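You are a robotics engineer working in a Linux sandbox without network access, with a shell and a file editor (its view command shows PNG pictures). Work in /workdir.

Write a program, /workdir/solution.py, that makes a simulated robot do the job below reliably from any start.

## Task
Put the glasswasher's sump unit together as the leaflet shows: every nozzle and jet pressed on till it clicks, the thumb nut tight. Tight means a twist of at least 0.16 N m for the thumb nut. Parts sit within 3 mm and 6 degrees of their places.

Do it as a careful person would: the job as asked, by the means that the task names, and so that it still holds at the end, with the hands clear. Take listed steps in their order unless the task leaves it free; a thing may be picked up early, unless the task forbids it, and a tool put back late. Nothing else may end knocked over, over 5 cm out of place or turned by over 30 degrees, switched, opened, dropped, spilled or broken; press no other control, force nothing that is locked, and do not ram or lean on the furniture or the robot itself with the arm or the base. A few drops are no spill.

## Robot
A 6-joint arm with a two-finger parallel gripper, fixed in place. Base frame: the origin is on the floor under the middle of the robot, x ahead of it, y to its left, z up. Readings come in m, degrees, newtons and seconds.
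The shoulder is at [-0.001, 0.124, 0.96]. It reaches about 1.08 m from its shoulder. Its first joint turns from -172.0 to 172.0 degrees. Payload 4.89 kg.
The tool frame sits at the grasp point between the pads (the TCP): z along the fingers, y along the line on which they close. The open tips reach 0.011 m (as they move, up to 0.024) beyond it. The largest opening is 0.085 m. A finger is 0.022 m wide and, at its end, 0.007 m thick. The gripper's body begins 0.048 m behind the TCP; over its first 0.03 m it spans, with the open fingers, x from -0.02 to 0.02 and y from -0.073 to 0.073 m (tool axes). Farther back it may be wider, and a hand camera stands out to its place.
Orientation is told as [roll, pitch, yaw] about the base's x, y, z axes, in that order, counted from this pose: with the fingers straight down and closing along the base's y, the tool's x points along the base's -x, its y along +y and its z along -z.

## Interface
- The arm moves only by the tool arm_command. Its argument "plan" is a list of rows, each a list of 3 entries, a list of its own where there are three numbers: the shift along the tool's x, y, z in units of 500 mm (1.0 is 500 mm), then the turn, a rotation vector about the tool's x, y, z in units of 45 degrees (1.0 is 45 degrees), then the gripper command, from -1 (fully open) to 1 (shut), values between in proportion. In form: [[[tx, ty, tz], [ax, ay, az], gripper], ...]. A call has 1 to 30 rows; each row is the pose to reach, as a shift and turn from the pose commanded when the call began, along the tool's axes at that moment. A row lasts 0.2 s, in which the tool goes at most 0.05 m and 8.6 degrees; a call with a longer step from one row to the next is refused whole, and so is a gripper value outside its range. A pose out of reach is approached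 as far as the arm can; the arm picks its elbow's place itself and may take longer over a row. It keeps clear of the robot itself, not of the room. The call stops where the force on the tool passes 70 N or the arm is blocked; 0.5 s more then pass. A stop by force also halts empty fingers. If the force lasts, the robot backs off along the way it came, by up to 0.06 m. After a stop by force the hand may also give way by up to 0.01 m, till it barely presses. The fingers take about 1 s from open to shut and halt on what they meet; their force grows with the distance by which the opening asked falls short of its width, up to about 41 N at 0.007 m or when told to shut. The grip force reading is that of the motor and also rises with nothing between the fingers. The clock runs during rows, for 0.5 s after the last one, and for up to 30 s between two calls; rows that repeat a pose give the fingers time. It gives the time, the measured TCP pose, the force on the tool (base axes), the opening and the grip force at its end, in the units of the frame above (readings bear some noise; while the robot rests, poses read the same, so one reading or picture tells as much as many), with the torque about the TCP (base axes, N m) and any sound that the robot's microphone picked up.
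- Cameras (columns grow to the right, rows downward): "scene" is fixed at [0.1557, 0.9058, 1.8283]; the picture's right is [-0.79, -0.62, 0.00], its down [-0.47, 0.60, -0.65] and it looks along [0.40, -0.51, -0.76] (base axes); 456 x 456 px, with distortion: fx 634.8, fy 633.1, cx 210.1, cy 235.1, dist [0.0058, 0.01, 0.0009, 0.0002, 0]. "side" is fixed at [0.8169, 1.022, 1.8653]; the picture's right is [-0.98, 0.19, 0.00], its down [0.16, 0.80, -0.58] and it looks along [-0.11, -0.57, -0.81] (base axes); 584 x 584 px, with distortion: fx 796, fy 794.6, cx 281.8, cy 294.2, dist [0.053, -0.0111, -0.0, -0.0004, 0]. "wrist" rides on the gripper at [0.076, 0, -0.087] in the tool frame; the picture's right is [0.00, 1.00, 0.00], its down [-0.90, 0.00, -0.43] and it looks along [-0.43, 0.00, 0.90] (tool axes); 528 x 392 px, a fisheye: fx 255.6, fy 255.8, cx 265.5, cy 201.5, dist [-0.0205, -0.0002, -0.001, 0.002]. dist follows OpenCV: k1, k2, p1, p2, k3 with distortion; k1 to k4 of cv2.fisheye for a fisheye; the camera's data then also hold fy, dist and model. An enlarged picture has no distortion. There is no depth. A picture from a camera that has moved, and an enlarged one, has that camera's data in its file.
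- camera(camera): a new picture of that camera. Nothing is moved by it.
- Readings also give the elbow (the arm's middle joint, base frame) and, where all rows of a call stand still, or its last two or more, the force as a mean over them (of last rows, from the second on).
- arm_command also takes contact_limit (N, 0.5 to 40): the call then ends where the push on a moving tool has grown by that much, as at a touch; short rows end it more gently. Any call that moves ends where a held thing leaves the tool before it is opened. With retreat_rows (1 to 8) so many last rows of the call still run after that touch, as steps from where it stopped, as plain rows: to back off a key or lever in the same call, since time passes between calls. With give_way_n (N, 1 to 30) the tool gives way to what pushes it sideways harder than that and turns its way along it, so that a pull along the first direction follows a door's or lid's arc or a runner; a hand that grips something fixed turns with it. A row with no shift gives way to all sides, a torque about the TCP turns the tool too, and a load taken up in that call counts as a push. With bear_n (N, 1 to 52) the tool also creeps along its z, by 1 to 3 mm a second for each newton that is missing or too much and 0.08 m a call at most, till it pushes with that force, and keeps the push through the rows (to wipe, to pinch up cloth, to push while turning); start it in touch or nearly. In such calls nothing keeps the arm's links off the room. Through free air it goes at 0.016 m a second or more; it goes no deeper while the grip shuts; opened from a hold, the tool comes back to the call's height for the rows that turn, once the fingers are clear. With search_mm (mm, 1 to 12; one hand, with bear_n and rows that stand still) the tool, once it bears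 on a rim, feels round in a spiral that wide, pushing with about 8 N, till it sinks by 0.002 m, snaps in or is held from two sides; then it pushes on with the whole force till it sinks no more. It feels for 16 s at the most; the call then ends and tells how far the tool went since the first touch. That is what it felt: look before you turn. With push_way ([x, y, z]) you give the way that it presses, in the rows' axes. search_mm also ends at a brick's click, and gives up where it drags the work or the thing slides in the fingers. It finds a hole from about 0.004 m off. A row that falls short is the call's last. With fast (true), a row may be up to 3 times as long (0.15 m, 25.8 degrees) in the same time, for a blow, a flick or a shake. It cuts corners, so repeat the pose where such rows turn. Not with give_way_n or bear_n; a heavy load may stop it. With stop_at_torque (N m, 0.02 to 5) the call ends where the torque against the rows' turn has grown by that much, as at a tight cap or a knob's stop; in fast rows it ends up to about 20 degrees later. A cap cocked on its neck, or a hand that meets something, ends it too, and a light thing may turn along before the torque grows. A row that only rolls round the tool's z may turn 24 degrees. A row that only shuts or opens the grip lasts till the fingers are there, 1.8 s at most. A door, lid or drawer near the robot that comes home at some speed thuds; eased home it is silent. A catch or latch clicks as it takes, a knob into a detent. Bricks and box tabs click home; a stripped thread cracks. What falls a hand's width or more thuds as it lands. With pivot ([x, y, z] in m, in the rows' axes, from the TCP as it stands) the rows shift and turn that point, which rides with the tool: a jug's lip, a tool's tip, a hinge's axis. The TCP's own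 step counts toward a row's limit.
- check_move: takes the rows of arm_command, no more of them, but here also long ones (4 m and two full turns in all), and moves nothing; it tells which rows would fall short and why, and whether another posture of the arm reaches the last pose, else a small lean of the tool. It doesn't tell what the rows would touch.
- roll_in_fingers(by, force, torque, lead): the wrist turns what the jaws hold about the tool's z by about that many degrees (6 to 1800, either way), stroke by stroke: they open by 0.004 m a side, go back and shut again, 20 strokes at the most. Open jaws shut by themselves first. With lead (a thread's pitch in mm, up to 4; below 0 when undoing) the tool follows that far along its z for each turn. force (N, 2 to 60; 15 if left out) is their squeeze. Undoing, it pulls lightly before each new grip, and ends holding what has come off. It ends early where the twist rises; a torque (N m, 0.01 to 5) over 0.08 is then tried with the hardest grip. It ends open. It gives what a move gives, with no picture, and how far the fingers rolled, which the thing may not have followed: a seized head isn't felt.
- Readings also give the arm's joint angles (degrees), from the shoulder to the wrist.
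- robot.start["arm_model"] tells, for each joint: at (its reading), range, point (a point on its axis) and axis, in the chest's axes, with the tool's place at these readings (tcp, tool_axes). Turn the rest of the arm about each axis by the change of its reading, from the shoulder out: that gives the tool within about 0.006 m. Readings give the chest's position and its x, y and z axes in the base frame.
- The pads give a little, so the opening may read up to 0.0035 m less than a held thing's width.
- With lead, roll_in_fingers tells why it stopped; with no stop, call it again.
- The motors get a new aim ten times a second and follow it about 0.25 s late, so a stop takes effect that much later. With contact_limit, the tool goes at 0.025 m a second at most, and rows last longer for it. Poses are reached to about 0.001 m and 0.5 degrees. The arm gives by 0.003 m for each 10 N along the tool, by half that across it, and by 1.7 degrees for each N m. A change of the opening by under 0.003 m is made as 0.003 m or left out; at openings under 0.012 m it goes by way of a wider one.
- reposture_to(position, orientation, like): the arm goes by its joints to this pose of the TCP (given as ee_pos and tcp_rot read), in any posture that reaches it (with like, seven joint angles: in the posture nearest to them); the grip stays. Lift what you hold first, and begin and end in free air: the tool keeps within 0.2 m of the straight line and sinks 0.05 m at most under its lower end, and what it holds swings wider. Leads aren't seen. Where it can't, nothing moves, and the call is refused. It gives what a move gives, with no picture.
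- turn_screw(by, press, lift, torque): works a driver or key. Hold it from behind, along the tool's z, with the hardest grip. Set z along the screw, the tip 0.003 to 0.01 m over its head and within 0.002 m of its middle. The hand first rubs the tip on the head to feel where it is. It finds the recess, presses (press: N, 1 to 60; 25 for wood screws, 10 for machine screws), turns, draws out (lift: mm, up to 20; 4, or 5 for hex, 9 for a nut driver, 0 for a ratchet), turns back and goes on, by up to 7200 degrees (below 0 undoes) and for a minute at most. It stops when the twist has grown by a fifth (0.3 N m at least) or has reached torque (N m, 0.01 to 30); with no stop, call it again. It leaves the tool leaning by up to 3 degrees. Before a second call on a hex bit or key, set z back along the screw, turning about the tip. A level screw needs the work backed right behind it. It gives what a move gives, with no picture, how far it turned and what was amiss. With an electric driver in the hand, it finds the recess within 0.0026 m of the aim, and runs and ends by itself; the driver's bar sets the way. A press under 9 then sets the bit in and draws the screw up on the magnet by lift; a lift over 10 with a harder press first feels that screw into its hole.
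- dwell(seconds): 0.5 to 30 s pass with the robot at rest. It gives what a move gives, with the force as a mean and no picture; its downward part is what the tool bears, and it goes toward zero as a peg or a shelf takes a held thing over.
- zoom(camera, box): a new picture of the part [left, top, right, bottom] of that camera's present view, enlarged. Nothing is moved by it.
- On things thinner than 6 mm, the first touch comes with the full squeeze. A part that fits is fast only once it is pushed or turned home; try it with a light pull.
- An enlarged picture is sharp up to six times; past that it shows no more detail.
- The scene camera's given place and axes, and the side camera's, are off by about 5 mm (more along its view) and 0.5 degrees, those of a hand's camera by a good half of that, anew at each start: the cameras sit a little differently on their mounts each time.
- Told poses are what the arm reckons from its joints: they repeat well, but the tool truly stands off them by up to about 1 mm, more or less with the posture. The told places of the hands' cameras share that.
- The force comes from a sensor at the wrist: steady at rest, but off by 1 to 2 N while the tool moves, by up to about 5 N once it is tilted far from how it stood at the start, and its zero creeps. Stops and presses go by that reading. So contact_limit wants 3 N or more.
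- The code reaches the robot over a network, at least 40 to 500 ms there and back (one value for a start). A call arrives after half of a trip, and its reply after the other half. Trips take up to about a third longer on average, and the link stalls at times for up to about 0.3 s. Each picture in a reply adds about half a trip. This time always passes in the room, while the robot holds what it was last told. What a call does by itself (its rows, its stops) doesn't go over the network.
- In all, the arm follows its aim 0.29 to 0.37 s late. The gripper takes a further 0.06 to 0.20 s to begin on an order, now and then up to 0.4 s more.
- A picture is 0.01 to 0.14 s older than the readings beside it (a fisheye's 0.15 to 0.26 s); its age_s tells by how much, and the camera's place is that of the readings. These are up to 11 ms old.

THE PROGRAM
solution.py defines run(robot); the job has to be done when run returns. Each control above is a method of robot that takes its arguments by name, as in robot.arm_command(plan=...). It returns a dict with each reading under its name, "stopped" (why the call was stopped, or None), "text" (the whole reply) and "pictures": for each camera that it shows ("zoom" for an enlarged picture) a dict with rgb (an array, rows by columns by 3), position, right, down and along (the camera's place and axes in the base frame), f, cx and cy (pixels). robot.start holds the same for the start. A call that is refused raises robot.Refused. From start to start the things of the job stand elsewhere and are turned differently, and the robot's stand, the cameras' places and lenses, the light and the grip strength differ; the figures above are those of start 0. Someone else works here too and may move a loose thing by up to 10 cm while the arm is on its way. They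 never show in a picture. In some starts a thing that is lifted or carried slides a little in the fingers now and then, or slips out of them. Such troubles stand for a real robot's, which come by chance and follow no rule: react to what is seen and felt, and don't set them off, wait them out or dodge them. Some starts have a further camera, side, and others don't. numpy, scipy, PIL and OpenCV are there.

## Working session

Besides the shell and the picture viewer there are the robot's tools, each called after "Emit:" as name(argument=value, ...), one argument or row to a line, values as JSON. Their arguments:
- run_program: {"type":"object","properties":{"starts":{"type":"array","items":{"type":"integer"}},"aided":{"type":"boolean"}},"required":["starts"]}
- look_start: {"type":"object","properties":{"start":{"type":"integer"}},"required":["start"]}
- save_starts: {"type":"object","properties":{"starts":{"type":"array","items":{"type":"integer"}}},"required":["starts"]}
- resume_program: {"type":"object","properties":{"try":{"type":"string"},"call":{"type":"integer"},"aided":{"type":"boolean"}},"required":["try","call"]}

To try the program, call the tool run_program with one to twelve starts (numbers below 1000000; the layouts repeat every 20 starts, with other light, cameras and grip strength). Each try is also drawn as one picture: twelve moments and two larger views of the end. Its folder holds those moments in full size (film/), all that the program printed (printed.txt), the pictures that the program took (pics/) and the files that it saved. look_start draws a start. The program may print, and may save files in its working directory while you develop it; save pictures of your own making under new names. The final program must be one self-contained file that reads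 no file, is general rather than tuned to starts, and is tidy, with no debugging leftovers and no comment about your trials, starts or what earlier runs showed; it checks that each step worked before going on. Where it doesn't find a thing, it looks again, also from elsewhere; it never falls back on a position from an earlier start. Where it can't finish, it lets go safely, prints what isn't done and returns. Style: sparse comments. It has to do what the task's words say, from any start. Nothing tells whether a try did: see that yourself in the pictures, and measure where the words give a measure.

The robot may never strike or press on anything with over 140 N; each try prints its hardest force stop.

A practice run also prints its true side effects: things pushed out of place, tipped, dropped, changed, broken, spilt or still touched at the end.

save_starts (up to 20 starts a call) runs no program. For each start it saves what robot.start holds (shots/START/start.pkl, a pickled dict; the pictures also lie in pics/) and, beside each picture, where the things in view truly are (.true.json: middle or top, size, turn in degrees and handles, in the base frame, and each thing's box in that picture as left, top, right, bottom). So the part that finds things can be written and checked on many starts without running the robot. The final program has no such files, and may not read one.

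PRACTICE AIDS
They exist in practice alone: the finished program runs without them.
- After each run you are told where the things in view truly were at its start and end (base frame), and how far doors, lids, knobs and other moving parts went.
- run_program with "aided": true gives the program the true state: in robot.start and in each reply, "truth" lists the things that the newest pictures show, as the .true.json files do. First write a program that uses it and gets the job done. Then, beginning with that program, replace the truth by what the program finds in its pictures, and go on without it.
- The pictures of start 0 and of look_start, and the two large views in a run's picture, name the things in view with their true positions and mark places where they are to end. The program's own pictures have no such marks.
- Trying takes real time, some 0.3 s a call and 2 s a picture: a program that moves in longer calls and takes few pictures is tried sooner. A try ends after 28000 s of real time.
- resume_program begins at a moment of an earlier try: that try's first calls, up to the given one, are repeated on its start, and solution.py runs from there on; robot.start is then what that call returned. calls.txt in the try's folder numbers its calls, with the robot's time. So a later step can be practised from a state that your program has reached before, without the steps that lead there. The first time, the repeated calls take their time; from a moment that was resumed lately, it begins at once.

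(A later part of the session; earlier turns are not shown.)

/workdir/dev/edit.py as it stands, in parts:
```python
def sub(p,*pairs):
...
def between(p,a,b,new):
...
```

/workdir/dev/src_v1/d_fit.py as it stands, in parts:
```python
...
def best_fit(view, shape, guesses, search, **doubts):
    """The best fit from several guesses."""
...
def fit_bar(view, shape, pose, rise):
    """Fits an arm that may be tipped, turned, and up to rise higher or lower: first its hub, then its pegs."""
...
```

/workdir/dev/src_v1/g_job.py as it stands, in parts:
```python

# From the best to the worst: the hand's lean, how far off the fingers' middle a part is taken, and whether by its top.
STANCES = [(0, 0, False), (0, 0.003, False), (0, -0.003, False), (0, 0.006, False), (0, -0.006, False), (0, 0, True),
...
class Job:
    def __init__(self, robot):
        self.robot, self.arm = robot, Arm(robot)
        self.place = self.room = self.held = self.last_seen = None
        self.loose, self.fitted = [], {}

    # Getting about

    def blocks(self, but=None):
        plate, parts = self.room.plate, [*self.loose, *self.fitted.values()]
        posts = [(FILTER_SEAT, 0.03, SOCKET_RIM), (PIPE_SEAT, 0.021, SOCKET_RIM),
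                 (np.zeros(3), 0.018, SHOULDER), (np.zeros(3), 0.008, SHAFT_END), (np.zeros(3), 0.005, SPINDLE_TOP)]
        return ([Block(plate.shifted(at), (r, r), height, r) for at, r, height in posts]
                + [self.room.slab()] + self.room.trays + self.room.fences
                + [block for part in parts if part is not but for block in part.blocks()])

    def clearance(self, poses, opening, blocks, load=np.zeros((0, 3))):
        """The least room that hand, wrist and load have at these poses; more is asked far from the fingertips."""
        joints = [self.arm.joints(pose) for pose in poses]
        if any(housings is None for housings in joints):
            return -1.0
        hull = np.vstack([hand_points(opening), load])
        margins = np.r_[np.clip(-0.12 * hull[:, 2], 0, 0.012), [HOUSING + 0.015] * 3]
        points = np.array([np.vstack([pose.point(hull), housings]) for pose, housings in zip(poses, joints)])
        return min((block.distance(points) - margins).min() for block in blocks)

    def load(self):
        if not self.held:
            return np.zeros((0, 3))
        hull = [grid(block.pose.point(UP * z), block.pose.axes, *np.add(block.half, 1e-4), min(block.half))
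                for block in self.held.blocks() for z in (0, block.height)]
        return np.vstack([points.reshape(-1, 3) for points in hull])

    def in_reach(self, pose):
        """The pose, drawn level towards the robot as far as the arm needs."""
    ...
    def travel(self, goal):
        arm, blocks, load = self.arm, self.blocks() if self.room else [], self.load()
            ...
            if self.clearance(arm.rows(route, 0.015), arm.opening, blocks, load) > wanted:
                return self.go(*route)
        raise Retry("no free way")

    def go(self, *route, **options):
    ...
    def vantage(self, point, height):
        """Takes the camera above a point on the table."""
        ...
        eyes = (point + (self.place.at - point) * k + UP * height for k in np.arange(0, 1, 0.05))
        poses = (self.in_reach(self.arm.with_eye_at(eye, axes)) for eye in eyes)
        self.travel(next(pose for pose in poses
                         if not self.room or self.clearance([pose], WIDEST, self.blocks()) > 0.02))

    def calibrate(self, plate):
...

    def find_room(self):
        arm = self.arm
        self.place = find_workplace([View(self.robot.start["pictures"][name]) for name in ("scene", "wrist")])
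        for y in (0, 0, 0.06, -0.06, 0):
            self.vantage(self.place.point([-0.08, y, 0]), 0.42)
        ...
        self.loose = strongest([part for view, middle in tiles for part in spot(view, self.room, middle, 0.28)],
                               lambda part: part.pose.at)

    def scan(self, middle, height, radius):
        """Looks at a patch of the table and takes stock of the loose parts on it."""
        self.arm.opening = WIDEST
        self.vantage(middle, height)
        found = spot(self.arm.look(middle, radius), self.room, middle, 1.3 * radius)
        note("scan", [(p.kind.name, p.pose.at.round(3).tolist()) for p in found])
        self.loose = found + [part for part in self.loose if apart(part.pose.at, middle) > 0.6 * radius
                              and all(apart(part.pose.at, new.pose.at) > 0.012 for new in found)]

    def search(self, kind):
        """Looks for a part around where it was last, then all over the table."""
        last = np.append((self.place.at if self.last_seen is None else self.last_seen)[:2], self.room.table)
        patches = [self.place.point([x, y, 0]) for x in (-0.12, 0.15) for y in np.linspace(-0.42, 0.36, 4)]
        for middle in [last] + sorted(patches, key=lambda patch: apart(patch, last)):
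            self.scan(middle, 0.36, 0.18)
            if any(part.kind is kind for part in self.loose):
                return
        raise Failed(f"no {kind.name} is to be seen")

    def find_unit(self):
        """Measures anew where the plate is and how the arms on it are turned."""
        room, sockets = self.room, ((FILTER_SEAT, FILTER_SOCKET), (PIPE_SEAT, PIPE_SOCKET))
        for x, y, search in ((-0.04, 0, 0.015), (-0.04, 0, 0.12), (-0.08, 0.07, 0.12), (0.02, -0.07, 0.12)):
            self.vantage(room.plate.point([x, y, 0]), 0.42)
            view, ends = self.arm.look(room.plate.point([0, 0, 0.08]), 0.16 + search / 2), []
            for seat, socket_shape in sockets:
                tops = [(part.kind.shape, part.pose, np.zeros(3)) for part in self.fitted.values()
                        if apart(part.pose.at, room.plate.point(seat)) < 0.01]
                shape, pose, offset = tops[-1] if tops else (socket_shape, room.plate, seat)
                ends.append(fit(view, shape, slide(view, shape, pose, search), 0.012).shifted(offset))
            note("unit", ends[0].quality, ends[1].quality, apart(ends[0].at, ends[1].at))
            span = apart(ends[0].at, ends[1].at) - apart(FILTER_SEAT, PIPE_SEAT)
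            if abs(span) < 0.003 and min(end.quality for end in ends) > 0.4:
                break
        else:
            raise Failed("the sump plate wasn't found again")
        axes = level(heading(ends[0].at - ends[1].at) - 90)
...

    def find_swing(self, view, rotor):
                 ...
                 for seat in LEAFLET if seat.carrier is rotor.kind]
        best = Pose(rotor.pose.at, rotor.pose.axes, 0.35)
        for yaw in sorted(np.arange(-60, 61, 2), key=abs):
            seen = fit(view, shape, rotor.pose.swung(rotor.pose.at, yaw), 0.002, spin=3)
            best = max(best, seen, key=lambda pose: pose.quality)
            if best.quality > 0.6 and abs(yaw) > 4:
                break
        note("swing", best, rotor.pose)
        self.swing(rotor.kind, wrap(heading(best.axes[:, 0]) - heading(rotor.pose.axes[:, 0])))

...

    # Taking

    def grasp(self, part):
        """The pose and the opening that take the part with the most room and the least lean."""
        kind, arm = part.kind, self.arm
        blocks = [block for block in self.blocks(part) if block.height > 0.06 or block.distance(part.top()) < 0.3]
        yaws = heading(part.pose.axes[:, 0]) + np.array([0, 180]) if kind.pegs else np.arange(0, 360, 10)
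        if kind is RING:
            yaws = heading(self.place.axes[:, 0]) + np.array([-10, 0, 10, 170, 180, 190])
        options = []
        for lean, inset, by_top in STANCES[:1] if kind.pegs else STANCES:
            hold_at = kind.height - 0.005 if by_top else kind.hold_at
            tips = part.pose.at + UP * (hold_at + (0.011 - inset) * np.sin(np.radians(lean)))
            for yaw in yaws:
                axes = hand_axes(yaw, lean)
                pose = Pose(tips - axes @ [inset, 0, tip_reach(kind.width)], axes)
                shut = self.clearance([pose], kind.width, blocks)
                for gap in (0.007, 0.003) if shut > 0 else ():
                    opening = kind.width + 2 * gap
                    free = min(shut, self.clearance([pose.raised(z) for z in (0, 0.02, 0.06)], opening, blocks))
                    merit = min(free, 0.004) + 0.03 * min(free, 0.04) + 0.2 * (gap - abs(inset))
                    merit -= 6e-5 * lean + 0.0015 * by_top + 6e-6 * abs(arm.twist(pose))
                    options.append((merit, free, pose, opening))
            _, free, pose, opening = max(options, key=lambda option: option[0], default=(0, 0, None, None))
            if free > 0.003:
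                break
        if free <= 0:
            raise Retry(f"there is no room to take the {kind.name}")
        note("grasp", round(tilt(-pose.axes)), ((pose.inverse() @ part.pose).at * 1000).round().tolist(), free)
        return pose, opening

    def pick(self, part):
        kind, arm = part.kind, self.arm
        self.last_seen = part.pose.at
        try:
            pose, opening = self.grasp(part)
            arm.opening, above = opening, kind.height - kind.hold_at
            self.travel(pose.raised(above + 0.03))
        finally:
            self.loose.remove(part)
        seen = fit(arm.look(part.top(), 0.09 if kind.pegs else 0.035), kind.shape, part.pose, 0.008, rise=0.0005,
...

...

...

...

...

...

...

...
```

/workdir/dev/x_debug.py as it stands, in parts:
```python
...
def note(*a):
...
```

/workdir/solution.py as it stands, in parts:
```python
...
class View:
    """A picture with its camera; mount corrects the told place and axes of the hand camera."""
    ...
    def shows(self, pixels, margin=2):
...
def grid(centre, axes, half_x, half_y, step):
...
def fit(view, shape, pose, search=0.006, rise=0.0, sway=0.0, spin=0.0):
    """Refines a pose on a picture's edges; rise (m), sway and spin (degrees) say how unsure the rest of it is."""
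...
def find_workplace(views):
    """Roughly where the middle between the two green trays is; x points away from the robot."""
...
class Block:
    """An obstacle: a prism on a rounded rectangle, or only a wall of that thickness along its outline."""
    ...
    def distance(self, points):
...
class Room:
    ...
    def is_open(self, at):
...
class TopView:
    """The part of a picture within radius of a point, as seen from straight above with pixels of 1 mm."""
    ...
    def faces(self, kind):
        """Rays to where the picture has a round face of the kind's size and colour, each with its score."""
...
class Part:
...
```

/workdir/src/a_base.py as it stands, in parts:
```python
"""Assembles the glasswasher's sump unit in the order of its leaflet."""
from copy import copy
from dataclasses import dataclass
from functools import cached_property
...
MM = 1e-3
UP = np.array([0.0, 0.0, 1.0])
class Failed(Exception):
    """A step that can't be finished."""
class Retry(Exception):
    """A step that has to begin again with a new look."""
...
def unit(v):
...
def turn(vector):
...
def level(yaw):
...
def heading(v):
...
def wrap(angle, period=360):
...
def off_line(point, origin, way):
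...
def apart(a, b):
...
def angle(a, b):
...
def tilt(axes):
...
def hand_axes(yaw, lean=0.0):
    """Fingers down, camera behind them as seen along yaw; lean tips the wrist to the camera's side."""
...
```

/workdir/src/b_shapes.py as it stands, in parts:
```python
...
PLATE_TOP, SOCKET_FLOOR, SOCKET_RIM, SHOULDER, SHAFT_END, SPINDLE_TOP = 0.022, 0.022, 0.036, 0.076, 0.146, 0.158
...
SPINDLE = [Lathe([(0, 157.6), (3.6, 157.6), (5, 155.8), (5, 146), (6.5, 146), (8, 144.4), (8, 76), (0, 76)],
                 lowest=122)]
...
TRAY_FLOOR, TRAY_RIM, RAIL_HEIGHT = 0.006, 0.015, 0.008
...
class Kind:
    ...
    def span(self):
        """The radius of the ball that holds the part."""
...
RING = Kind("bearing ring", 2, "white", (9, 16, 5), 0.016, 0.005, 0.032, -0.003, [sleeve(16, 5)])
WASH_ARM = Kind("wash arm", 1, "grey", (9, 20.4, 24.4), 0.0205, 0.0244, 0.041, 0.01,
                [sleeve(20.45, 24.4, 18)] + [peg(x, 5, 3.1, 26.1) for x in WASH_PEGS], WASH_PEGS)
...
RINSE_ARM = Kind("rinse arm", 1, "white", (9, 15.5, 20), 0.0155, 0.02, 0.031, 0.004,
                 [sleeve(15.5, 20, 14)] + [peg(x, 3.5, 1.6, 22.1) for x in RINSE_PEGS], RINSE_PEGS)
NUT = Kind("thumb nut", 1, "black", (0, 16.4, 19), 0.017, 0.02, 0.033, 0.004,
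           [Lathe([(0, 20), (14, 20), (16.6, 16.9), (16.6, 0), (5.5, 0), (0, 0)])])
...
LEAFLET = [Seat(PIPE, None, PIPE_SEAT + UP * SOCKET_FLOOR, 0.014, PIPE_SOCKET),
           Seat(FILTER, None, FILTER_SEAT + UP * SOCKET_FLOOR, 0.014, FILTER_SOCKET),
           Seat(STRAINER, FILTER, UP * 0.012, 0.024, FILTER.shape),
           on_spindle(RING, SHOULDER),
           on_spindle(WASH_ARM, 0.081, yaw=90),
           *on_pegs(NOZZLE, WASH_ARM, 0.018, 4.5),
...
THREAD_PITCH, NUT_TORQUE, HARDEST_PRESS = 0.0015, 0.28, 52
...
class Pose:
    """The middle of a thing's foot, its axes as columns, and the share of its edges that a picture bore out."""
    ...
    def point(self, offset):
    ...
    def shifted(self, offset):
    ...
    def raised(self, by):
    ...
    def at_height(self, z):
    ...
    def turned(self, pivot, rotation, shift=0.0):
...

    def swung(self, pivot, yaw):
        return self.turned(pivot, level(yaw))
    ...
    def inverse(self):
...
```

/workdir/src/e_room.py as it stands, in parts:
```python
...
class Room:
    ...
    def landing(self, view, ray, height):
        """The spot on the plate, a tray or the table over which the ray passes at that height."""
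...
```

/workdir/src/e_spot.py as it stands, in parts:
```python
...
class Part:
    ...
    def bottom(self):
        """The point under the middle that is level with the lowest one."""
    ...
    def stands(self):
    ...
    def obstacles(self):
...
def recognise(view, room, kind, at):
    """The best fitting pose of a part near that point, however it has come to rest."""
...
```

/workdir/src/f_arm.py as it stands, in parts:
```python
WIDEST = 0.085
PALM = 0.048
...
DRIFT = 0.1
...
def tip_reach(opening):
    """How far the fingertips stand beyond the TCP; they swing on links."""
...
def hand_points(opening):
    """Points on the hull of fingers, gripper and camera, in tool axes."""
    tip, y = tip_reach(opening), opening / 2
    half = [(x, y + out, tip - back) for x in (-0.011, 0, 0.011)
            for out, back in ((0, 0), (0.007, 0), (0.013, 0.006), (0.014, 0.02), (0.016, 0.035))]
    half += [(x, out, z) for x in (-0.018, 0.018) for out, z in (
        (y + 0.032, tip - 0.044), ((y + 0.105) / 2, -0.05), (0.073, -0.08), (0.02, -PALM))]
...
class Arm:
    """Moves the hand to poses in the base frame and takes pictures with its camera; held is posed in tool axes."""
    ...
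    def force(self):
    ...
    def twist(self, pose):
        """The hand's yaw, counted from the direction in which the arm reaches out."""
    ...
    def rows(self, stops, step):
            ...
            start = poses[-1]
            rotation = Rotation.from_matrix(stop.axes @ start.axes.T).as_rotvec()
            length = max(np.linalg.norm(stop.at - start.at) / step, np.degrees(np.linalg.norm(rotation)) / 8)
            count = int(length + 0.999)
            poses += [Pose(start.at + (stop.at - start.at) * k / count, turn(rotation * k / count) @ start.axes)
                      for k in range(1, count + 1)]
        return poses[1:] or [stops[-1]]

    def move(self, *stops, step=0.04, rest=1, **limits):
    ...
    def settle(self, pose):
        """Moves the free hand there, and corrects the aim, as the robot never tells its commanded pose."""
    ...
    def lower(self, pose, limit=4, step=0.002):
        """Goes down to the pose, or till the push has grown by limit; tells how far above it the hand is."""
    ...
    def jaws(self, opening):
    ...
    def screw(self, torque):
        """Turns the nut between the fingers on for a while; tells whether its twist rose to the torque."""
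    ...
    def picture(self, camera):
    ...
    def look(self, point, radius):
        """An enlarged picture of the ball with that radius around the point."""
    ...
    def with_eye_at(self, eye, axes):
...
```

```bash
cd /workdir && python3 - <<'E'
import sys; sys.path.insert(0,'dev')
from edit import *
p='src/g_job.py'
between(p,'# From the best to the worst','    # Getting about','''# From the best to the worst: the hand's lean, how far off the fingers' middle a part is taken, and whether over a rim.
STANCES = [(0, inset * MM, False) for inset in (0, 3, -3, 6, -6)] + [(0, 0, True)] + [
    (way * lean, way * inset * MM, False) for lean, inset in ((10, 3), (18, 5), (25, 6), (33, 6), (42, 7), (52, 8))
    for way in (1, -1)]
LEANS = np.arange(-60, 39, 2)


class Job:
    def __init__(self, robot):
        self.robot, self.arm = robot, Arm(robot)
        self.place = self.room = self.taken_at = None
        self.last_seen, self.fumbles = self.arm.aim.at, 0
        self.loose, self.rails, self.misses = [], [], []
        self.fitted, self.visited, self.fast = {}, set(), set()

''')
sub(p,("for block in part.blocks()])","for block in part.obstacles()])"),
('''        return min((block.distance(points) - margins).min() for block in blocks)
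''','''        if (points[..., 2] - margins)[:, margins > 0].min() < self.room.table + TRAY_FLOOR:
            return -1.0
        return min((block.distance(points) - margins).min() for block in blocks)

    def roomiest(self, choices, opening, load=np.zeros((0, 3))):
        """Of several lists of poses, the one with room for the hand and little turning to do, and that room."""
        arm, blocks = self.arm, self.blocks()
        rooms = np.array([self.clearance(poses, opening, blocks, load) for poses in choices])
        twists = np.array([arm.twist(poses[0]) for poses in choices])
        k = np.argmax(np.minimum(rooms, 0.012) - 1e-5 * (np.abs(twists) + np.abs(twists - arm.twist(arm.aim))))
        return choices[k], rooms[k]
'''),
('''        if not self.held:
            return np.zeros((0, 3))''','''        if not self.arm.held:
            return np.zeros((0, 3))'''),("in self.held.blocks()","in self.arm.held.blocks()"),
('''                return self.go(*route)
''','''                return self.go(*route[:-1], *(route[-2].towards(goal, share) for share in (0.35, 0.7)), goal)
'''),
('''        poses = (self.in_reach(self.arm.with_eye_at(eye, axes)) for eye in eyes)
        self.travel(next(pose for pose in poses
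                         if not self.room or self.clearance([pose], WIDEST, self.blocks()) > 0.02))
''','''        for pose in (self.in_reach(self.arm.with_eye_at(eye, axes)) for eye in eyes):
            if not self.room or self.clearance([pose], WIDEST, self.blocks()) > 0.02:
                return self.travel(pose)
        raise Retry("no place to look from")
'''),
('''    def find_room(self):
        arm = self.arm
        self.place = find_workplace([View(self.robot.start["pictures"][name]) for name in ("scene", "wrist")])
''','''    def find_place(self):
        """Finds the trays in the first pictures or, failing that, in new ones from higher up."""
        arm, pictures = self.arm, self.robot.start["pictures"]
        self.place = find_workplace([View(pictures[camera]) for camera in ("scene", "wrist")])
        for swing in (0, -20, 40):
            if self.place is None:
                self.go(arm.aim.at_height(arm.base[2] + 0.25).swung(arm.base, swing))
                self.place = find_workplace([View(arm.picture(camera)) for camera in pictures])
        return self.place is not None

    def find_room(self):
        arm = self.arm
'''))
between(p,"                               lambda part: part.pose.at)","    def find_unit",'''                               lambda part: part.pose.at)
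        self.rails = [Block(part.pose, (0.03, 0.03), 0) for part in self.loose if part.kind is RING]
        return True

    def known(self):
        return [*self.loose, *self.fitted.values()]

    def missing(self, kind):
        return sum(part.kind is kind for part in self.known()) < kind.count

    def scan(self, kind, above, middle):
        """Looks from above one point at the patch of table around another for a part that is missing."""
        arm, room = self.arm, self.room
        self.vantage(above, 0.36)
        view = arm.look(middle, 0.18)
        rays = [ray for ray, _ in TopView(view, middle, 0.24).faces(kind, 0.2)
                if all(off_line(part.top(), view.eye, ray) > part.kind.radius for part in self.known())]
        spots = [room.landing(view, ray, kind.face[2] * MM) for ray in rays]
        for at in [spot + UP * kind.height / 2 for spot in spots if room.is_open(spot)][:4]:
            part = Part(kind, recognise(arm.look(at, kind.span() + 0.02), room, kind, at))
            note("scan " + kind.name, part.pose, Pose(at, np.eye(3)))
            if part.pose.quality > 0.5 and all(np.linalg.norm(part.middle() - other.middle()) > 0.011
                                               for other in self.known()):
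                self.loose.append(part)
            if not self.missing(kind):
                break

    def search(self, kind):
        """Looks for a part around where it was last, then all over the table and in under the arms."""
        last = np.append(self.last_seen[:2], self.room.table)
        looks = [[self.place.point([x, y, 0])] * 2 for x in (-0.12, 0.15) for y in np.linspace(-0.42, 0.36, 4)]
        looks += [self.room.plate.point(np.outer([0.14, 0.02], [x, y, 0])) for x in (-1, 1) for y in (-1, 1)]
        self.arm.opening = WIDEST
        for above, middle in [(last, last)] + sorted(looks, key=lambda look: apart(look[0], last)):
            if self.missing(kind):
                self.scan(kind, above, middle)

''')
sub(p,("plate, parts = self.room.plate, [*self.loose, *self.fitted.values()]","plate = self.room.plate"),("for part in parts if part is not but","for part in self.known() if part is not but"),
('''        best = Pose(rotor.pose.at, rotor.pose.axes, 0.35)''','''        seen = Pose(rotor.pose.at, rotor.pose.axes, 0.35)'''),
('''            seen = fit(view, shape, rotor.pose.swung(rotor.pose.at, yaw), 0.002, spin=3)
            best = max(best, seen, key=lambda pose: pose.quality)
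            if best.quality > 0.6''','''            seen = best([seen, fit(view, shape, rotor.pose.swung(rotor.pose.at, yaw), 0.002, spin=3)])
            if seen.quality > 0.6'''),('note("swing", best,','note("swing", seen,'),("wrap(heading(best.axes[:, 0])","wrap(heading(seen.axes[:, 0])"))
between(p,"    # Taking",None,'''    # Taking

    def grips(self, part, lean, inset, over_rim):
        """The hand's poses on a part in one stance, each with the part's width between the fingers."""
        kind, slant = part.kind, tilt(part.pose.axes)
        width = kind.width if part.stands() else 2 * kind.radius
        ways = [(yaw, width) for yaw in range(0, 360, 10)]
        tips = part.pose.point(UP * kind.hold_at) if part.stands() else part.middle() - UP * 0.012
        floor = self.room.floor(part.middle())
        if kind.pegs:
            ways = [(heading(part.pose.axes[:, 0]) + yaw, width) for yaw in (0, 180)]
        elif 12 < slant < 168:
            ways = [(heading(part.pose.axes[:, 2]) + yaw, width) for yaw in (0, 180)]
            ways += [(yaw + 90, kind.height) for yaw, _ in ways if abs(slant - 90) < 12]
        elif kind is RING and tips[2] > floor:
            ways = [(heading(self.place.axes[:, 0]) + yaw, width) for yaw in (-10, 0, 10, 170, 180, 190)]
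        tips[2] = max(tips[2], floor + 0.0012 + 0.008 * over_rim)
        tips[2] += (0.011 - abs(inset)) * np.sin(np.radians(abs(lean)))
        return [(Pose(tips, hand_axes(yaw, lean)).shifted([-inset, 0, -tip_reach(width)]), width) for yaw, width in ways]

    def grasp(self, part):
        """The pose, opening and width that take a part with the most room, and that help to right a fallen one."""
        arm, options = self.arm, [(-np.inf, 0, None, 0, 0)]
        blocks = [block for block in self.blocks(part) if block.height > 0.06 or block.distance(part.top()) < 0.4]
        misses = [pose for pose in self.misses if apart(pose.at, part.middle()) < 0.03]
        wanted = 0.003 * (1 + len(misses))
        for lean, inset, over_rim in STANCES:
            for pose, width in self.grips(part, lean, inset, over_rim) if part.kind is not RING or not over_rim else ():
                if any(apart(pose.at, miss.at) < 0.002 and angle(pose.axes[:, 0], miss.axes[:, 0]) < 25 for miss in misses):
                    continue
                way_in = [pose.raised(z) for z in (0.002 * over_rim, 0.02, 0.04, 0.06)]
                shut = self.clearance(way_in[:1], width, blocks)
                for gap in (0.007, 0.003) if shut > 0 else ():
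                    free = min(shut, self.clearance(way_in, width + 2 * gap, blocks))
                    merit = min(free, wanted + 0.001) + 0.03 * min(free, 0.04) + 0.2 * (gap - abs(inset))
                    merit -= 6e-5 * abs(lean) + 0.0005 * over_rim + 6e-6 * abs(arm.twist(pose))
                    if not part.stands():
                        merit -= 2e-4 * min(tilt(hand_axes(0, last) @ pose.axes.T @ part.pose.axes) for last in LEANS)
                    options.append((merit, free, pose, width + 2 * gap, width))
            _, free, pose, opening, width = max(options, key=lambda option: option[0])
            if free > wanted and part.stands():
                break
        if pose is None:
            self.misses = []
            raise Retry(f"there is no room to take the {part.kind.name}")
        note("grasp", round(tilt(-pose.axes)), ((pose.inverse() @ part.pose).at * 1000).round().tolist(), free)
        return pose, opening, width

    def examine(self, part):
        """The loose part as a close look shows it."""
        kind = part.kind
        view = self.arm.look(part.middle(), min(kind.span(), 0.1) + 0.02)
        seen = fit(view, kind.shape, part.pose, 0.008, rise=0.0005, spin=2 if kind.pegs else 0)
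        if seen.quality < 0.55 or tilt(seen.axes) > 1:
            other = recognise(view, self.room, kind, part.middle())
            note("other", other, seen)
            seen = other if other.quality > max(seen.quality + 0.08, 0.5) else seen
        note("seen", seen, part.pose)
        if seen.quality < 0.38:
            raise Retry(f"the {kind.name} isn't where it was")
        return Part(kind, seen)

    def pick(self, part):
        kind, arm = part.kind, self.arm
        self.last_seen = part.middle()
        try:
            pose, arm.opening, width = self.grasp(part)
            above = 2 * part.middle()[2] - part.bottom()[2] - pose.point(hand_points(width))[:, 2].min()
            self.travel(pose.raised(above + 0.03))
        finally:
            self.loose.remove(part)
        seen, opening = self.examine(part), arm.opening
        shift = seen.middle() - part.middle()
        if np.hypot(*shift[:2]) > 0.004 or abs(shift[2]) > 0.003 or angle(seen.pose.axes[:, 2], part.pose.axes[:, 2]) > 10:
            self.loose = [seen] + [other for other in self.loose if apart(other.middle(), seen.middle()) > 0.011]
            raise Retry(f"the {kind.name} doesn't lie as it seemed")
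        pose = Pose(pose.at + shift * [1, 1, 0], pose.axes)
        arm.settle(pose.raised(above + 0.006))
        short = arm.lower(pose, step=0.004)
        if short > 0.002 and not (part.stands() and above - short > 0.006):
            self.loose.append(seen)
            self.misses.append(pose)
            raise Retry("the fingers met something")
        arm.jaws(0)
        if abs(arm.width() - width) > 0.002:
            arm.jaws(opening)
            self.misses.append(pose)
            raise Retry(f"the fingers didn't get the {kind.name}")
        arm.held = Part(kind, arm.pose().inverse() @ seen.pose)
        arm.held.pose.at[1] -= arm.held.middle()[1]
        self.taken_at, self.fumbles = arm.aim, 0
        self.go(arm.aim.raised(0.04), step=0.015, rest=0)

    def take(self, kind):
        note("----", kind.name)
        if self.missing(kind):
            self.search(kind)
        parts = [part for part in self.loose if part.kind is kind]
        if not parts:
            raise Failed(f"no {kind.name} is to be seen")
        self.pick(min(parts, key=lambda part: apart(part.pose.at, self.place.at)))

    def check_held(self):
        """Measures how the part sits in the fingers."""
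        arm, kind = self.arm, self.arm.held.kind
        hand = arm.pose()
        guess = Part(kind, hand @ arm.held.pose)
        view = arm.look(guess.middle(), 0.09 if kind.pegs else kind.radius + 0.014)
        if kind.pegs:
            seen = fit_bar(view, kind.shape, guess.pose, 0.012)
        else:
            guesses = [guess.pose.turned(guess.top(), turn(hand.axes[:, 1] * np.radians(pitch)), UP * z * MM)
                       for pitch in (0, -6, 6, -13, 13) for z in range(-9, 10, 3)]
            seen = best_fit(view, kind.shape, guesses, 0.012, rise=0.003, sway=5)
        note("held", hand.inverse() @ seen, arm.held.pose)
        if seen.quality > 0.35:
            arm.held.pose = hand.inverse() @ seen

    def held_well(self, seat):
        """Whether the part sits in the fingers so that it can be fitted; pressing and screwing ask for more."""
        pose, kind = self.arm.held.pose, seat.kind
        if kind.pegs or self.fumbles > 1:
            return bool(kind.pegs)
        if not seat.proud:
            return tilt(-pose.axes) < 35
        sticks_out = pose.at[2] - tip_reach(kind.width)
        return tilt(-pose.axes) < 6 and abs(pose.at[0]) < 0.0045 and abs(sticks_out - kind.hold_at) < 0.0025

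    def let_go(self, top):
        """Opens the fingers gently and lifts them over the given height."""
        arm, width = self.arm, self.arm.width()
        arm.held, self.last_seen = None, arm.aim.at
        for gap in (0.004, 0.012):
            arm.jaws(width + gap)
        self.go(arm.aim.at_height(top + 0.04), step=0.02, rest=0)

    def leave_at(self, home):
        """Lowers the held part till it touches, at about that pose of the hand, and lets it go."""
        self.travel(home.raised(0.025))
        self.go(home.raised(0.012), step=0.01, rest=0)
        self.arm.lower(home.raised(-0.008), 3, 0.0015)
        self.let_go(home.at[2] + 0.02)

    def set_down(self):
        """Puts the held part on a free spot of a tray, as upright as the hand can lean for it."""
        arm, held = self.arm, self.arm.held
        spots = np.vstack([grid(tray.pose.point(UP * TRAY_FLOOR), tray.pose.axes, *tray.half, 0.02).reshape(-1, 3)
                           for tray in self.room.trays])
        free = np.min([block.distance(spots) / (4 if block in self.room.fences else 1)
                       for block in self.blocks() + self.rails], 0)
        spots = spots[np.argsort(0.05 * np.linalg.norm(spots - self.place.point([-0.1, 0, 0]), axis=1)
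                                 - np.minimum(free, 0.06))[:8]]
        for lean in sorted(LEANS, key=lambda lean: tilt(hand_axes(0, lean) @ held.pose.axes) + 0.2 * abs(lean)):
            hand = Pose(np.zeros(3), hand_axes(0, lean))
            under = Part(held.kind, hand @ held.pose).bottom()
            under[2] = min(under[2], hand.point(hand_points(arm.width()))[:, 2].min())
            homes = [Pose(at, level(yaw)) @ Pose(-under, hand.axes) for at in spots for yaw in range(0, 360, 15)]
            (home, _), room = self.roomiest([[pose, pose.raised(0.06)] for pose in homes], arm.width() + 0.012)
            if room > 0.004:
                note("set down", int(lean), round(tilt(hand.axes @ held.pose.axes)), room)
                return self.leave_at(home)
        raise Failed(f"there is no room to set the {held.kind.name} down")

    # Fitting

    def carrier(self, seat):
        return next((part.pose for part in self.fitted.values() if part.kind is seat.carrier), self.room.plate)

    def target(self, seat):
        return self.carrier(seat) @ Pose(seat.offset, level(seat.yaw))

    def askew(self, kind):
        """By how many degrees an arm is turned out of the line that the leaflet shows."""
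        seat = next(seat for seat in self.fitted if seat.kind is kind)
        return wrap(heading(self.fitted[seat].pose.axes[:, 0]) - heading(self.target(seat).axes[:, 0]), 180)

    def bring(self, seat):
        """Looks at the seat, takes the part over it and looks at that too; gives the part's pose when it is home."""
        arm, kind, carrier, target = self.arm, seat.kind, self.carrier(seat), self.target(seat)
        in_line = heading(arm.held.pose.axes[1]) - 90
        choices = []
        for yaw in (0, 180) if kind.pegs else (-in_line, 180 - in_line) if seat.sag else range(0, 360, 10):
            home = target.swung(target.at, yaw) @ arm.held.pose.inverse()
            ahead = [0.05 if seat.sag else 0.03, 0.035 * bool(kind.pegs), seat.mouth + 0.03]
            aside = Pose(home.at + level(heading(home.axes[:, 1]) - 90) @ ahead, home.axes)
            choices.append([home.raised(0.015), home.raised(0.1), aside])
        (home, _, aside), room = self.roomiest(choices, kind.width + 0.012, np.linspace(arm.lens.eye, [0.02, 0, 0], 12))
        note("room", room)
        if room < -0.002:
            raise Retry(f"there is no room to fit the {kind.name} as it is held")
        self.visited.add(seat)
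        self.travel(aside)
        view = arm.look(target.point(UP * seat.mouth), kind.radius + 0.014)
        seen = fit(view, seat.guide, carrier, 0.012, rise=0.0003)
        note("seat", seen, carrier)
        if seen.quality < 0.45:
            self.find_unit()
            raise Retry(f"the seat of the {kind.name} isn't where it was")
        at = seen.at_height(carrier.at[2]).point(seat.offset)
        if seat.sag:
            hub = self.room.plate.at
            self.swing(seat.carrier, wrap(heading(at - hub) - heading(target.at - hub)))
            at = (at + self.target(seat).at) / 2
        target = Pose(at, home.axes @ arm.held.pose.axes)
        self.go((target @ arm.held.pose.inverse()).raised(seat.mouth + 0.018), step=0.02)
        self.check_held()
        return target

    def tipped(self, seat, target):
        """A part's pose on its peg, leaning as the arm does under a push."""
        along, across, _ = self.carrier(seat).axes.T * np.radians(seat.sag)
        return Pose(target.at + 0.01 * along, turn(across) @ target.axes)

    def insert(self, seat, home):
        """Lowers the part over its guide; where it catches on the rim, it is tried a little to each side."""
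        arm, lowest, caught = self.arm, home.at[2], home.at[2] + seat.mouth - 0.006
        if seat.guide is SPINDLE:
            lowest = max(lowest, self.room.table + SPINDLE_TOP - PALM + 0.004)
            caught -= SPINDLE_TOP - SHAFT_END
        arm.settle(home.raised(seat.mouth + 0.005))
        for k in range(9):
            aim = Pose(home.at + level(137.5 * k)[:, 0] * 0.0005 * np.sqrt(k), home.axes).at_height(lowest - 0.0015)
            left = arm.lower(aim, step=0.003 if seat.mouth > 0.03 else 0.0015) - 0.0015
            if left > 0.002 and arm.pose().at[2] < caught and not seat.proud:
                left = arm.lower(aim.raised(-0.002), 12) - 0.0035
            note("left", left)
            if left < seat.proud + 0.003:
                return
            self.go(arm.aim.raised(0.003), rest=0)
        self.go(home.raised(seat.mouth + 0.015), step=0.005)
        raise Retry(f"the {seat.kind.name} didn't go on")

    def press(self, seat, home):
        """Pushes down in steps, against the arm's drift, till it clicks or the part slides in the fingers.
        Gives the hand's last pose, raised by what the peg gave way."""
        arm, clicks = self.arm, self.arm.clicks
        way = UP + DRIFT * unit((home.at - arm.base) * [1, 1, 0])
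        for _ in range(14):
            before = arm.force()[2]
            push = 0.5 * (arm.pose().at - home.at) * [1, 1, 0] + way * (0.007 if before < 10 else 0.003)
            if not arm.move(Pose(arm.aim.at - push, home.axes), step=0.004, rest=0) or arm.clicks > clicks:
                break
            if arm.force()[2] > HARDEST_PRESS or arm.held and before > 12 and arm.force()[2] < before + 0.3:
                break
        deepest = arm.pose().raised(np.radians(seat.sag) * seat.offset[0] * (0.81 + arm.force()[2] / 72))
        self.go(home.at_height(arm.pose().at[2]), step=0.008, rest=0)
        note("clicked", arm.clicks - clicks, deepest.at[2] - home.at[2])
        if arm.clicks > clicks:
            self.fast.add(seat)
        return deepest

    def ease_off(self, seat, hand):
        """Lets the tipped arm rise till it is level."""
        self.go(hand.at_height(self.arm.pose().at[2] + np.radians(seat.sag) * seat.offset[0]), step=0.003)

    def press_on(self, seat, target):
        """Presses the held nozzle or jet onto its peg; it is let go only once the peg is inside."""
        arm, kind, grip = self.arm, seat.kind, self.arm.held.pose.inverse()
        self.insert(seat, self.tipped(seat, target) @ grip)
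        deepest = self.press(seat, self.tipped(seat, target) @ grip)
        yaw = -self.askew(seat.carrier) if seat in self.fast and abs(self.askew(seat.carrier)) < 8 else 0
        self.ease_off(seat, target.swung(self.room.plate.at, yaw) @ grip)
        self.swing(seat.carrier, yaw)
        if seat not in self.fast:
            self.check_held()
            depth = target.at[2] + seat.mouth - (deepest @ arm.held.pose).at[2]
            note("depth", depth)
            if depth < 0.0018 or tilt((arm.pose() @ arm.held.pose).axes) > 12:
                self.go(arm.aim.raised(0.02), step=0.002)
                raise Retry(f"the {kind.name} missed its peg")
        self.let_go(target.at[2] + seat.proud + kind.height)

    def over(self, seat, pose, opening, tips):
        """Takes the hand over a part on its guide; gives its pose with the fingertips that high on the part."""
        yaws = (0, 180) if seat.sag else range(0, 360, 20)
        homes = [pose @ Pose(UP * (tips + tip_reach(opening)), hand_axes(yaw)) for yaw in yaws]
        above = seat.proud + seat.kind.height - tips
        (top, _), _ = self.roomiest([[home.raised(above), home.raised(0.1)] for home in homes], opening)
        self.arm.opening = opening
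        self.travel(top.raised(0.02))
        self.arm.settle(top.raised(0.005))
        return top.raised(-above)

    def push_home(self, seat):
        """Presses a nozzle or jet that stands on its peg with the fingertips."""
        home = self.over(seat, self.tipped(seat, self.target(seat)), 0, seat.kind.height)
        self.arm.lower(home)
        if abs(self.press(seat, home).at[2] - home.at[2]) < 0.0015:
            self.fast.add(seat)
        self.ease_off(seat, home)
        self.go(self.arm.aim.raised(0.02), step=0.005, rest=0)

    def screw_on(self, seat):
        """Turns the nut between the fingers till it is tight, then feels whether it has come all the way down."""
        arm, target = self.arm, self.target(seat)
        arm.held = None
        tight = any(arm.screw(NUT_TORQUE) for _ in range(4))
        self.let_go(target.at[2] + seat.proud + NUT.height)
        proud = arm.lower(self.over(seat, target, 0, NUT.height).raised(-0.004)) - 0.004
        note("nut proud", proud)
        self.go(arm.aim.raised(0.02), step=0.01, rest=0)
        if tight and abs(proud) < 0.0025:
            self.fast.add(seat)

    def put(self, seat):
        target = self.bring(seat)
        self.fast.discard(seat)
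        if not self.held_well(seat):
            raise Retry(f"the {seat.kind.name} has slid in the fingers")
        if seat.sag:
            return self.press_on(seat, target)
        self.insert(seat, target @ self.arm.held.pose.inverse())
        if seat.kind is NUT:
            return self.screw_on(seat)
        self.let_go(target.at[2] + max(seat.kind.height, seat.mouth))

    def inspect(self, seat):
        """Looks aslant at a seat, from up to three sides; gives the pose of the part that is on its guide, if any."""
        arm, kind, target, way = self.arm, seat.kind, self.target(seat), np.array([-0.75, 0, 1])
        top, first = target.point(UP * kind.height), heading(arm.aim.axes[:, 1]) - 90
        depth = self.room.table + SPINDLE_TOP + 0.15 - top[2]
        sight = arm.lens.eye + np.outer(np.arange(0, depth - 0.03, 0.008), way)
        guesses = [target.raised(z) for z in np.arange(0, seat.mouth + 0.001, 0.002)]
        arm.opening = WIDEST
        for side in (0, 120, -120):
            choices = [[Pose(top, hand_axes(first + side + yaw)).shifted(-arm.lens.eye - way * depth)]
                       for yaw in range(-60, 61, 20)]
            (pose,), room = self.roomiest(choices, WIDEST, sight)
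            if room > 0:
                self.travel(pose)
                view = arm.look(top + UP * seat.mouth / 2, kind.radius + 0.012 + seat.mouth / 3)
                seen = best_fit(view, kind.shape[:1], guesses, 0.008 if seat.sag else 0.002, rise=0.0005, sway=3)
                note("inspect " + kind.name, seen, target)
                if seen.quality > 0.45:
                    return seen
        return None

    def step(self, seat):
        """One go at a seat, from wherever the last go left off; tells whether its part is home."""
        arm, kind, target = self.arm, seat.kind, self.target(seat)
        seen = self.inspect(seat) if seat in self.visited and not arm.held else None
        if seen is None:
            if not arm.held:
                self.take(kind)
            if self.held_well(seat):
                self.put(seat)
            else:
                self.set_down()
        elif seat.sag and seat not in self.fast:
            hub = self.room.plate.at
            self.swing(seat.carrier, wrap(heading(seen.at - hub) - heading(target.at - hub)))
            self.push_home(seat)
        elif kind is NUT and seat not in self.fast:
            arm.lower(self.over(seat, target.at_height(seen.at[2]), NUT.width + 0.012, NUT.hold_at))
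            self.screw_on(seat)
        elif seen.at[2] - target.at[2] > 0.004 and not seat.proud:
            self.loose.append(Part(kind, seen))
            self.pick(self.loose[-1])
        else:
            self.fitted[seat] = Part(kind, target)
        return seat in self.fitted

    def straighten(self, kind):
        """Turns an arm back into line by its outermost nozzle or jet."""
        arm, yaw = self.arm, -self.askew(kind)
        knobs = [part for seat, part in self.fitted.items() if seat.carrier is kind and abs(seat.offset[0]) > 0.1]
        opening = arm.opening = knobs[0].kind.width + 0.014
        grips = [knob.pose @ Pose(UP * (0.005 + tip_reach(knob.kind.width)), hand_axes(way))
                 for knob in knobs for way in (0, 180)]
        shares = np.linspace(0, yaw, 3 + int(abs(yaw)))
        arc, _ = self.roomiest([[grip.swung(self.room.plate.at, share) for share in shares] for grip in grips], opening)
        self.travel(arc[0].raised(0.03))
        if arm.lower(arc[0], 3) > 0.002:
            raise Retry("the fingers met something")
        arm.jaws(0)
        self.go(*arc)
        self.swing(kind, yaw)
        self.let_go(knobs[0].top()[2])

    def review(self):
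        """Looks the unit over from above and sets its arms in line; tells whether they were."""
        self.arm.opening = WIDEST
        view = self.find_unit()
        askew = [kind for kind in (RINSE_ARM, WASH_ARM) if abs(self.askew(kind)) > 0.9]
        note("askew", [round(float(self.askew(kind)), 1) for kind in (RINSE_ARM, WASH_ARM)])
        for kind in askew:
            self.straighten(kind)
        for seat in [seat for seat in self.fitted if seat.proud and not askew]:
            seen = fit(view, seat.kind.shape, self.fitted[seat].pose, 0.004)
            note("final " + seat.kind.name, seen, self.fitted[seat].pose)
            if seen.quality < 0.4:
                del self.fitted[seat]
        return not askew

    # The whole job

    def recover(self):
        """Lifts the hand till it and its load are clear."""
        arm, blocks, load = self.arm, self.blocks(), self.load()
        opening = arm.width() if arm.held else WIDEST
        if not arm.held and arm.opening == 0 and arm.width() > 0.003:
            arm.jaws(arm.width() + 0.008)
        poses = [self.in_reach(arm.aim.raised(z)) for z in np.arange(0.03, 0.15, 0.01)]
        arm.move(next((pose for pose in poses if self.clearance([pose], opening, blocks, load) > 0.01), poses[0]), step=0.01)

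    def persist(self, failure, goes, task, *arguments):
        """Has so many goes at a task, till it tells that it is done."""
        troubled = False
        for _ in range(goes):
            try:
                if troubled and self.room:
                    self.recover()
                troubled = False
                if task(*arguments):
                    return
            except Retry as trouble:
                note("RETRY", trouble)
                print("Trying again:", trouble)
                troubled, self.fumbles = True, self.fumbles + 1
                if isinstance(trouble, Slipped):
                    self.last_seen = self.arm.aim.at
        raise Failed(failure)

    def assemble(self):
        self.persist("the trays weren't found", 2, self.find_place)
        self.persist("the table couldn't be looked over", 3, self.find_room)
        for _ in range(3):
            for seat in LEAFLET:
                if seat not in self.fitted:
                    self.persist(f"the {seat.kind.name} couldn't be fitted", 20, self.step, seat)
            self.persist("the arms don't stay in line", 6, self.review)
            if len(self.fitted) == len(LEAFLET):
                return
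        raise Failed("not all parts are to be seen in their places")

    def withdraw(self):
        """Puts a held part back where it was taken and lifts the hand clear."""
        if self.room:
            self.recover()
            if self.arm.held:
                self.leave_at(self.taken_at)
        return True


def run(robot):
    job = Job(robot)
    try:
        job.assemble()
    except Failed as failure:
        print(f"Not done: {failure}.")
        print("Not fitted:", ", ".join(seat.kind.name for seat in LEAFLET if seat not in job.fitted) or "nothing")
        with suppress(Failed):
            job.persist("the hand isn't clear", 3, job.withdraw)
''')
sub('src/a_base.py',("from copy import copy\n","from contextlib import suppress\nfrom copy import copy\n"))
sub('src/b_shapes.py',('''    def swung(self''','''    def towards(self, other, share):
        rotation = Rotation.from_matrix(other.axes @ self.axes.T).as_rotvec()
        return self.turned(self.at, turn(rotation * share), (other.at - self.at) * share)

    def swung(self'''))
sub('src/f_arm.py',('''            rotation = Rotation.from_matrix(stop.axes @ start.axes.T).as_rotvec()
            length = max(np.linalg.norm(stop.at - start.at) / step, np.degrees(np.linalg.norm(rotation)) / 8)
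            count = int(length + 0.999)
            poses += [Pose(start.at + (stop.at - start.at) * k / count, turn(rotation * k / count) @ start.axes)
                      for k in range(1, count + 1)]
''','''            degrees = np.degrees(Rotation.from_matrix(stop.axes @ start.axes.T).magnitude())
            count = int(max(np.linalg.norm(stop.at - start.at) / step, degrees / 8) + 0.999)
            poses += [start.towards(stop, k / count) for k in range(1, count + 1)]
'''),
('''    half = [(x, y + out, tip - back) for x in (-0.011, 0, 0.011)
            for out, back in ((0, 0), (0.007, 0), (0.013, 0.006), (0.014, 0.02), (0.016, 0.035))]
''','''    half = [(x, y + out, tip) for x in np.linspace(-0.011, 0.011, 7) for out in (0, 0.0035, 0.007)]
    half += [(x, y + out, tip - back) for x in (-0.011, 0, 0.011)
             for out, back in ((0.01, 0.003), (0.013, 0.006), (0.014, 0.02), (0.016, 0.035))]
'''))
E
grep -n "arm.opening" src/g_job.py | head -20; dev/build.sh dev/x_debug.py; python3 -m pyflakes solution.py 2>&1 | head
```

```text
79:        wanted = min(0.02, self.clearance([arm.aim, goal], arm.opening, blocks, load) - 0.001)
81:            if self.clearance(arm.rows(route, 0.015), arm.opening, blocks, load) > wanted:
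178:        self.arm.opening = WIDEST
297:            pose, arm.opening, width = self.grasp(part)
302:        seen, opening = self.examine(part), arm.opening
509:        self.arm.opening = opening
554:        arm.opening = WIDEST
597:        opening = arm.opening = knobs[0].kind.width + 0.014
612:        self.arm.opening = WIDEST
631:        if not arm.held and arm.opening == 0 and arm.width() > 0.003:
python3.13: No module named pyflakes
```

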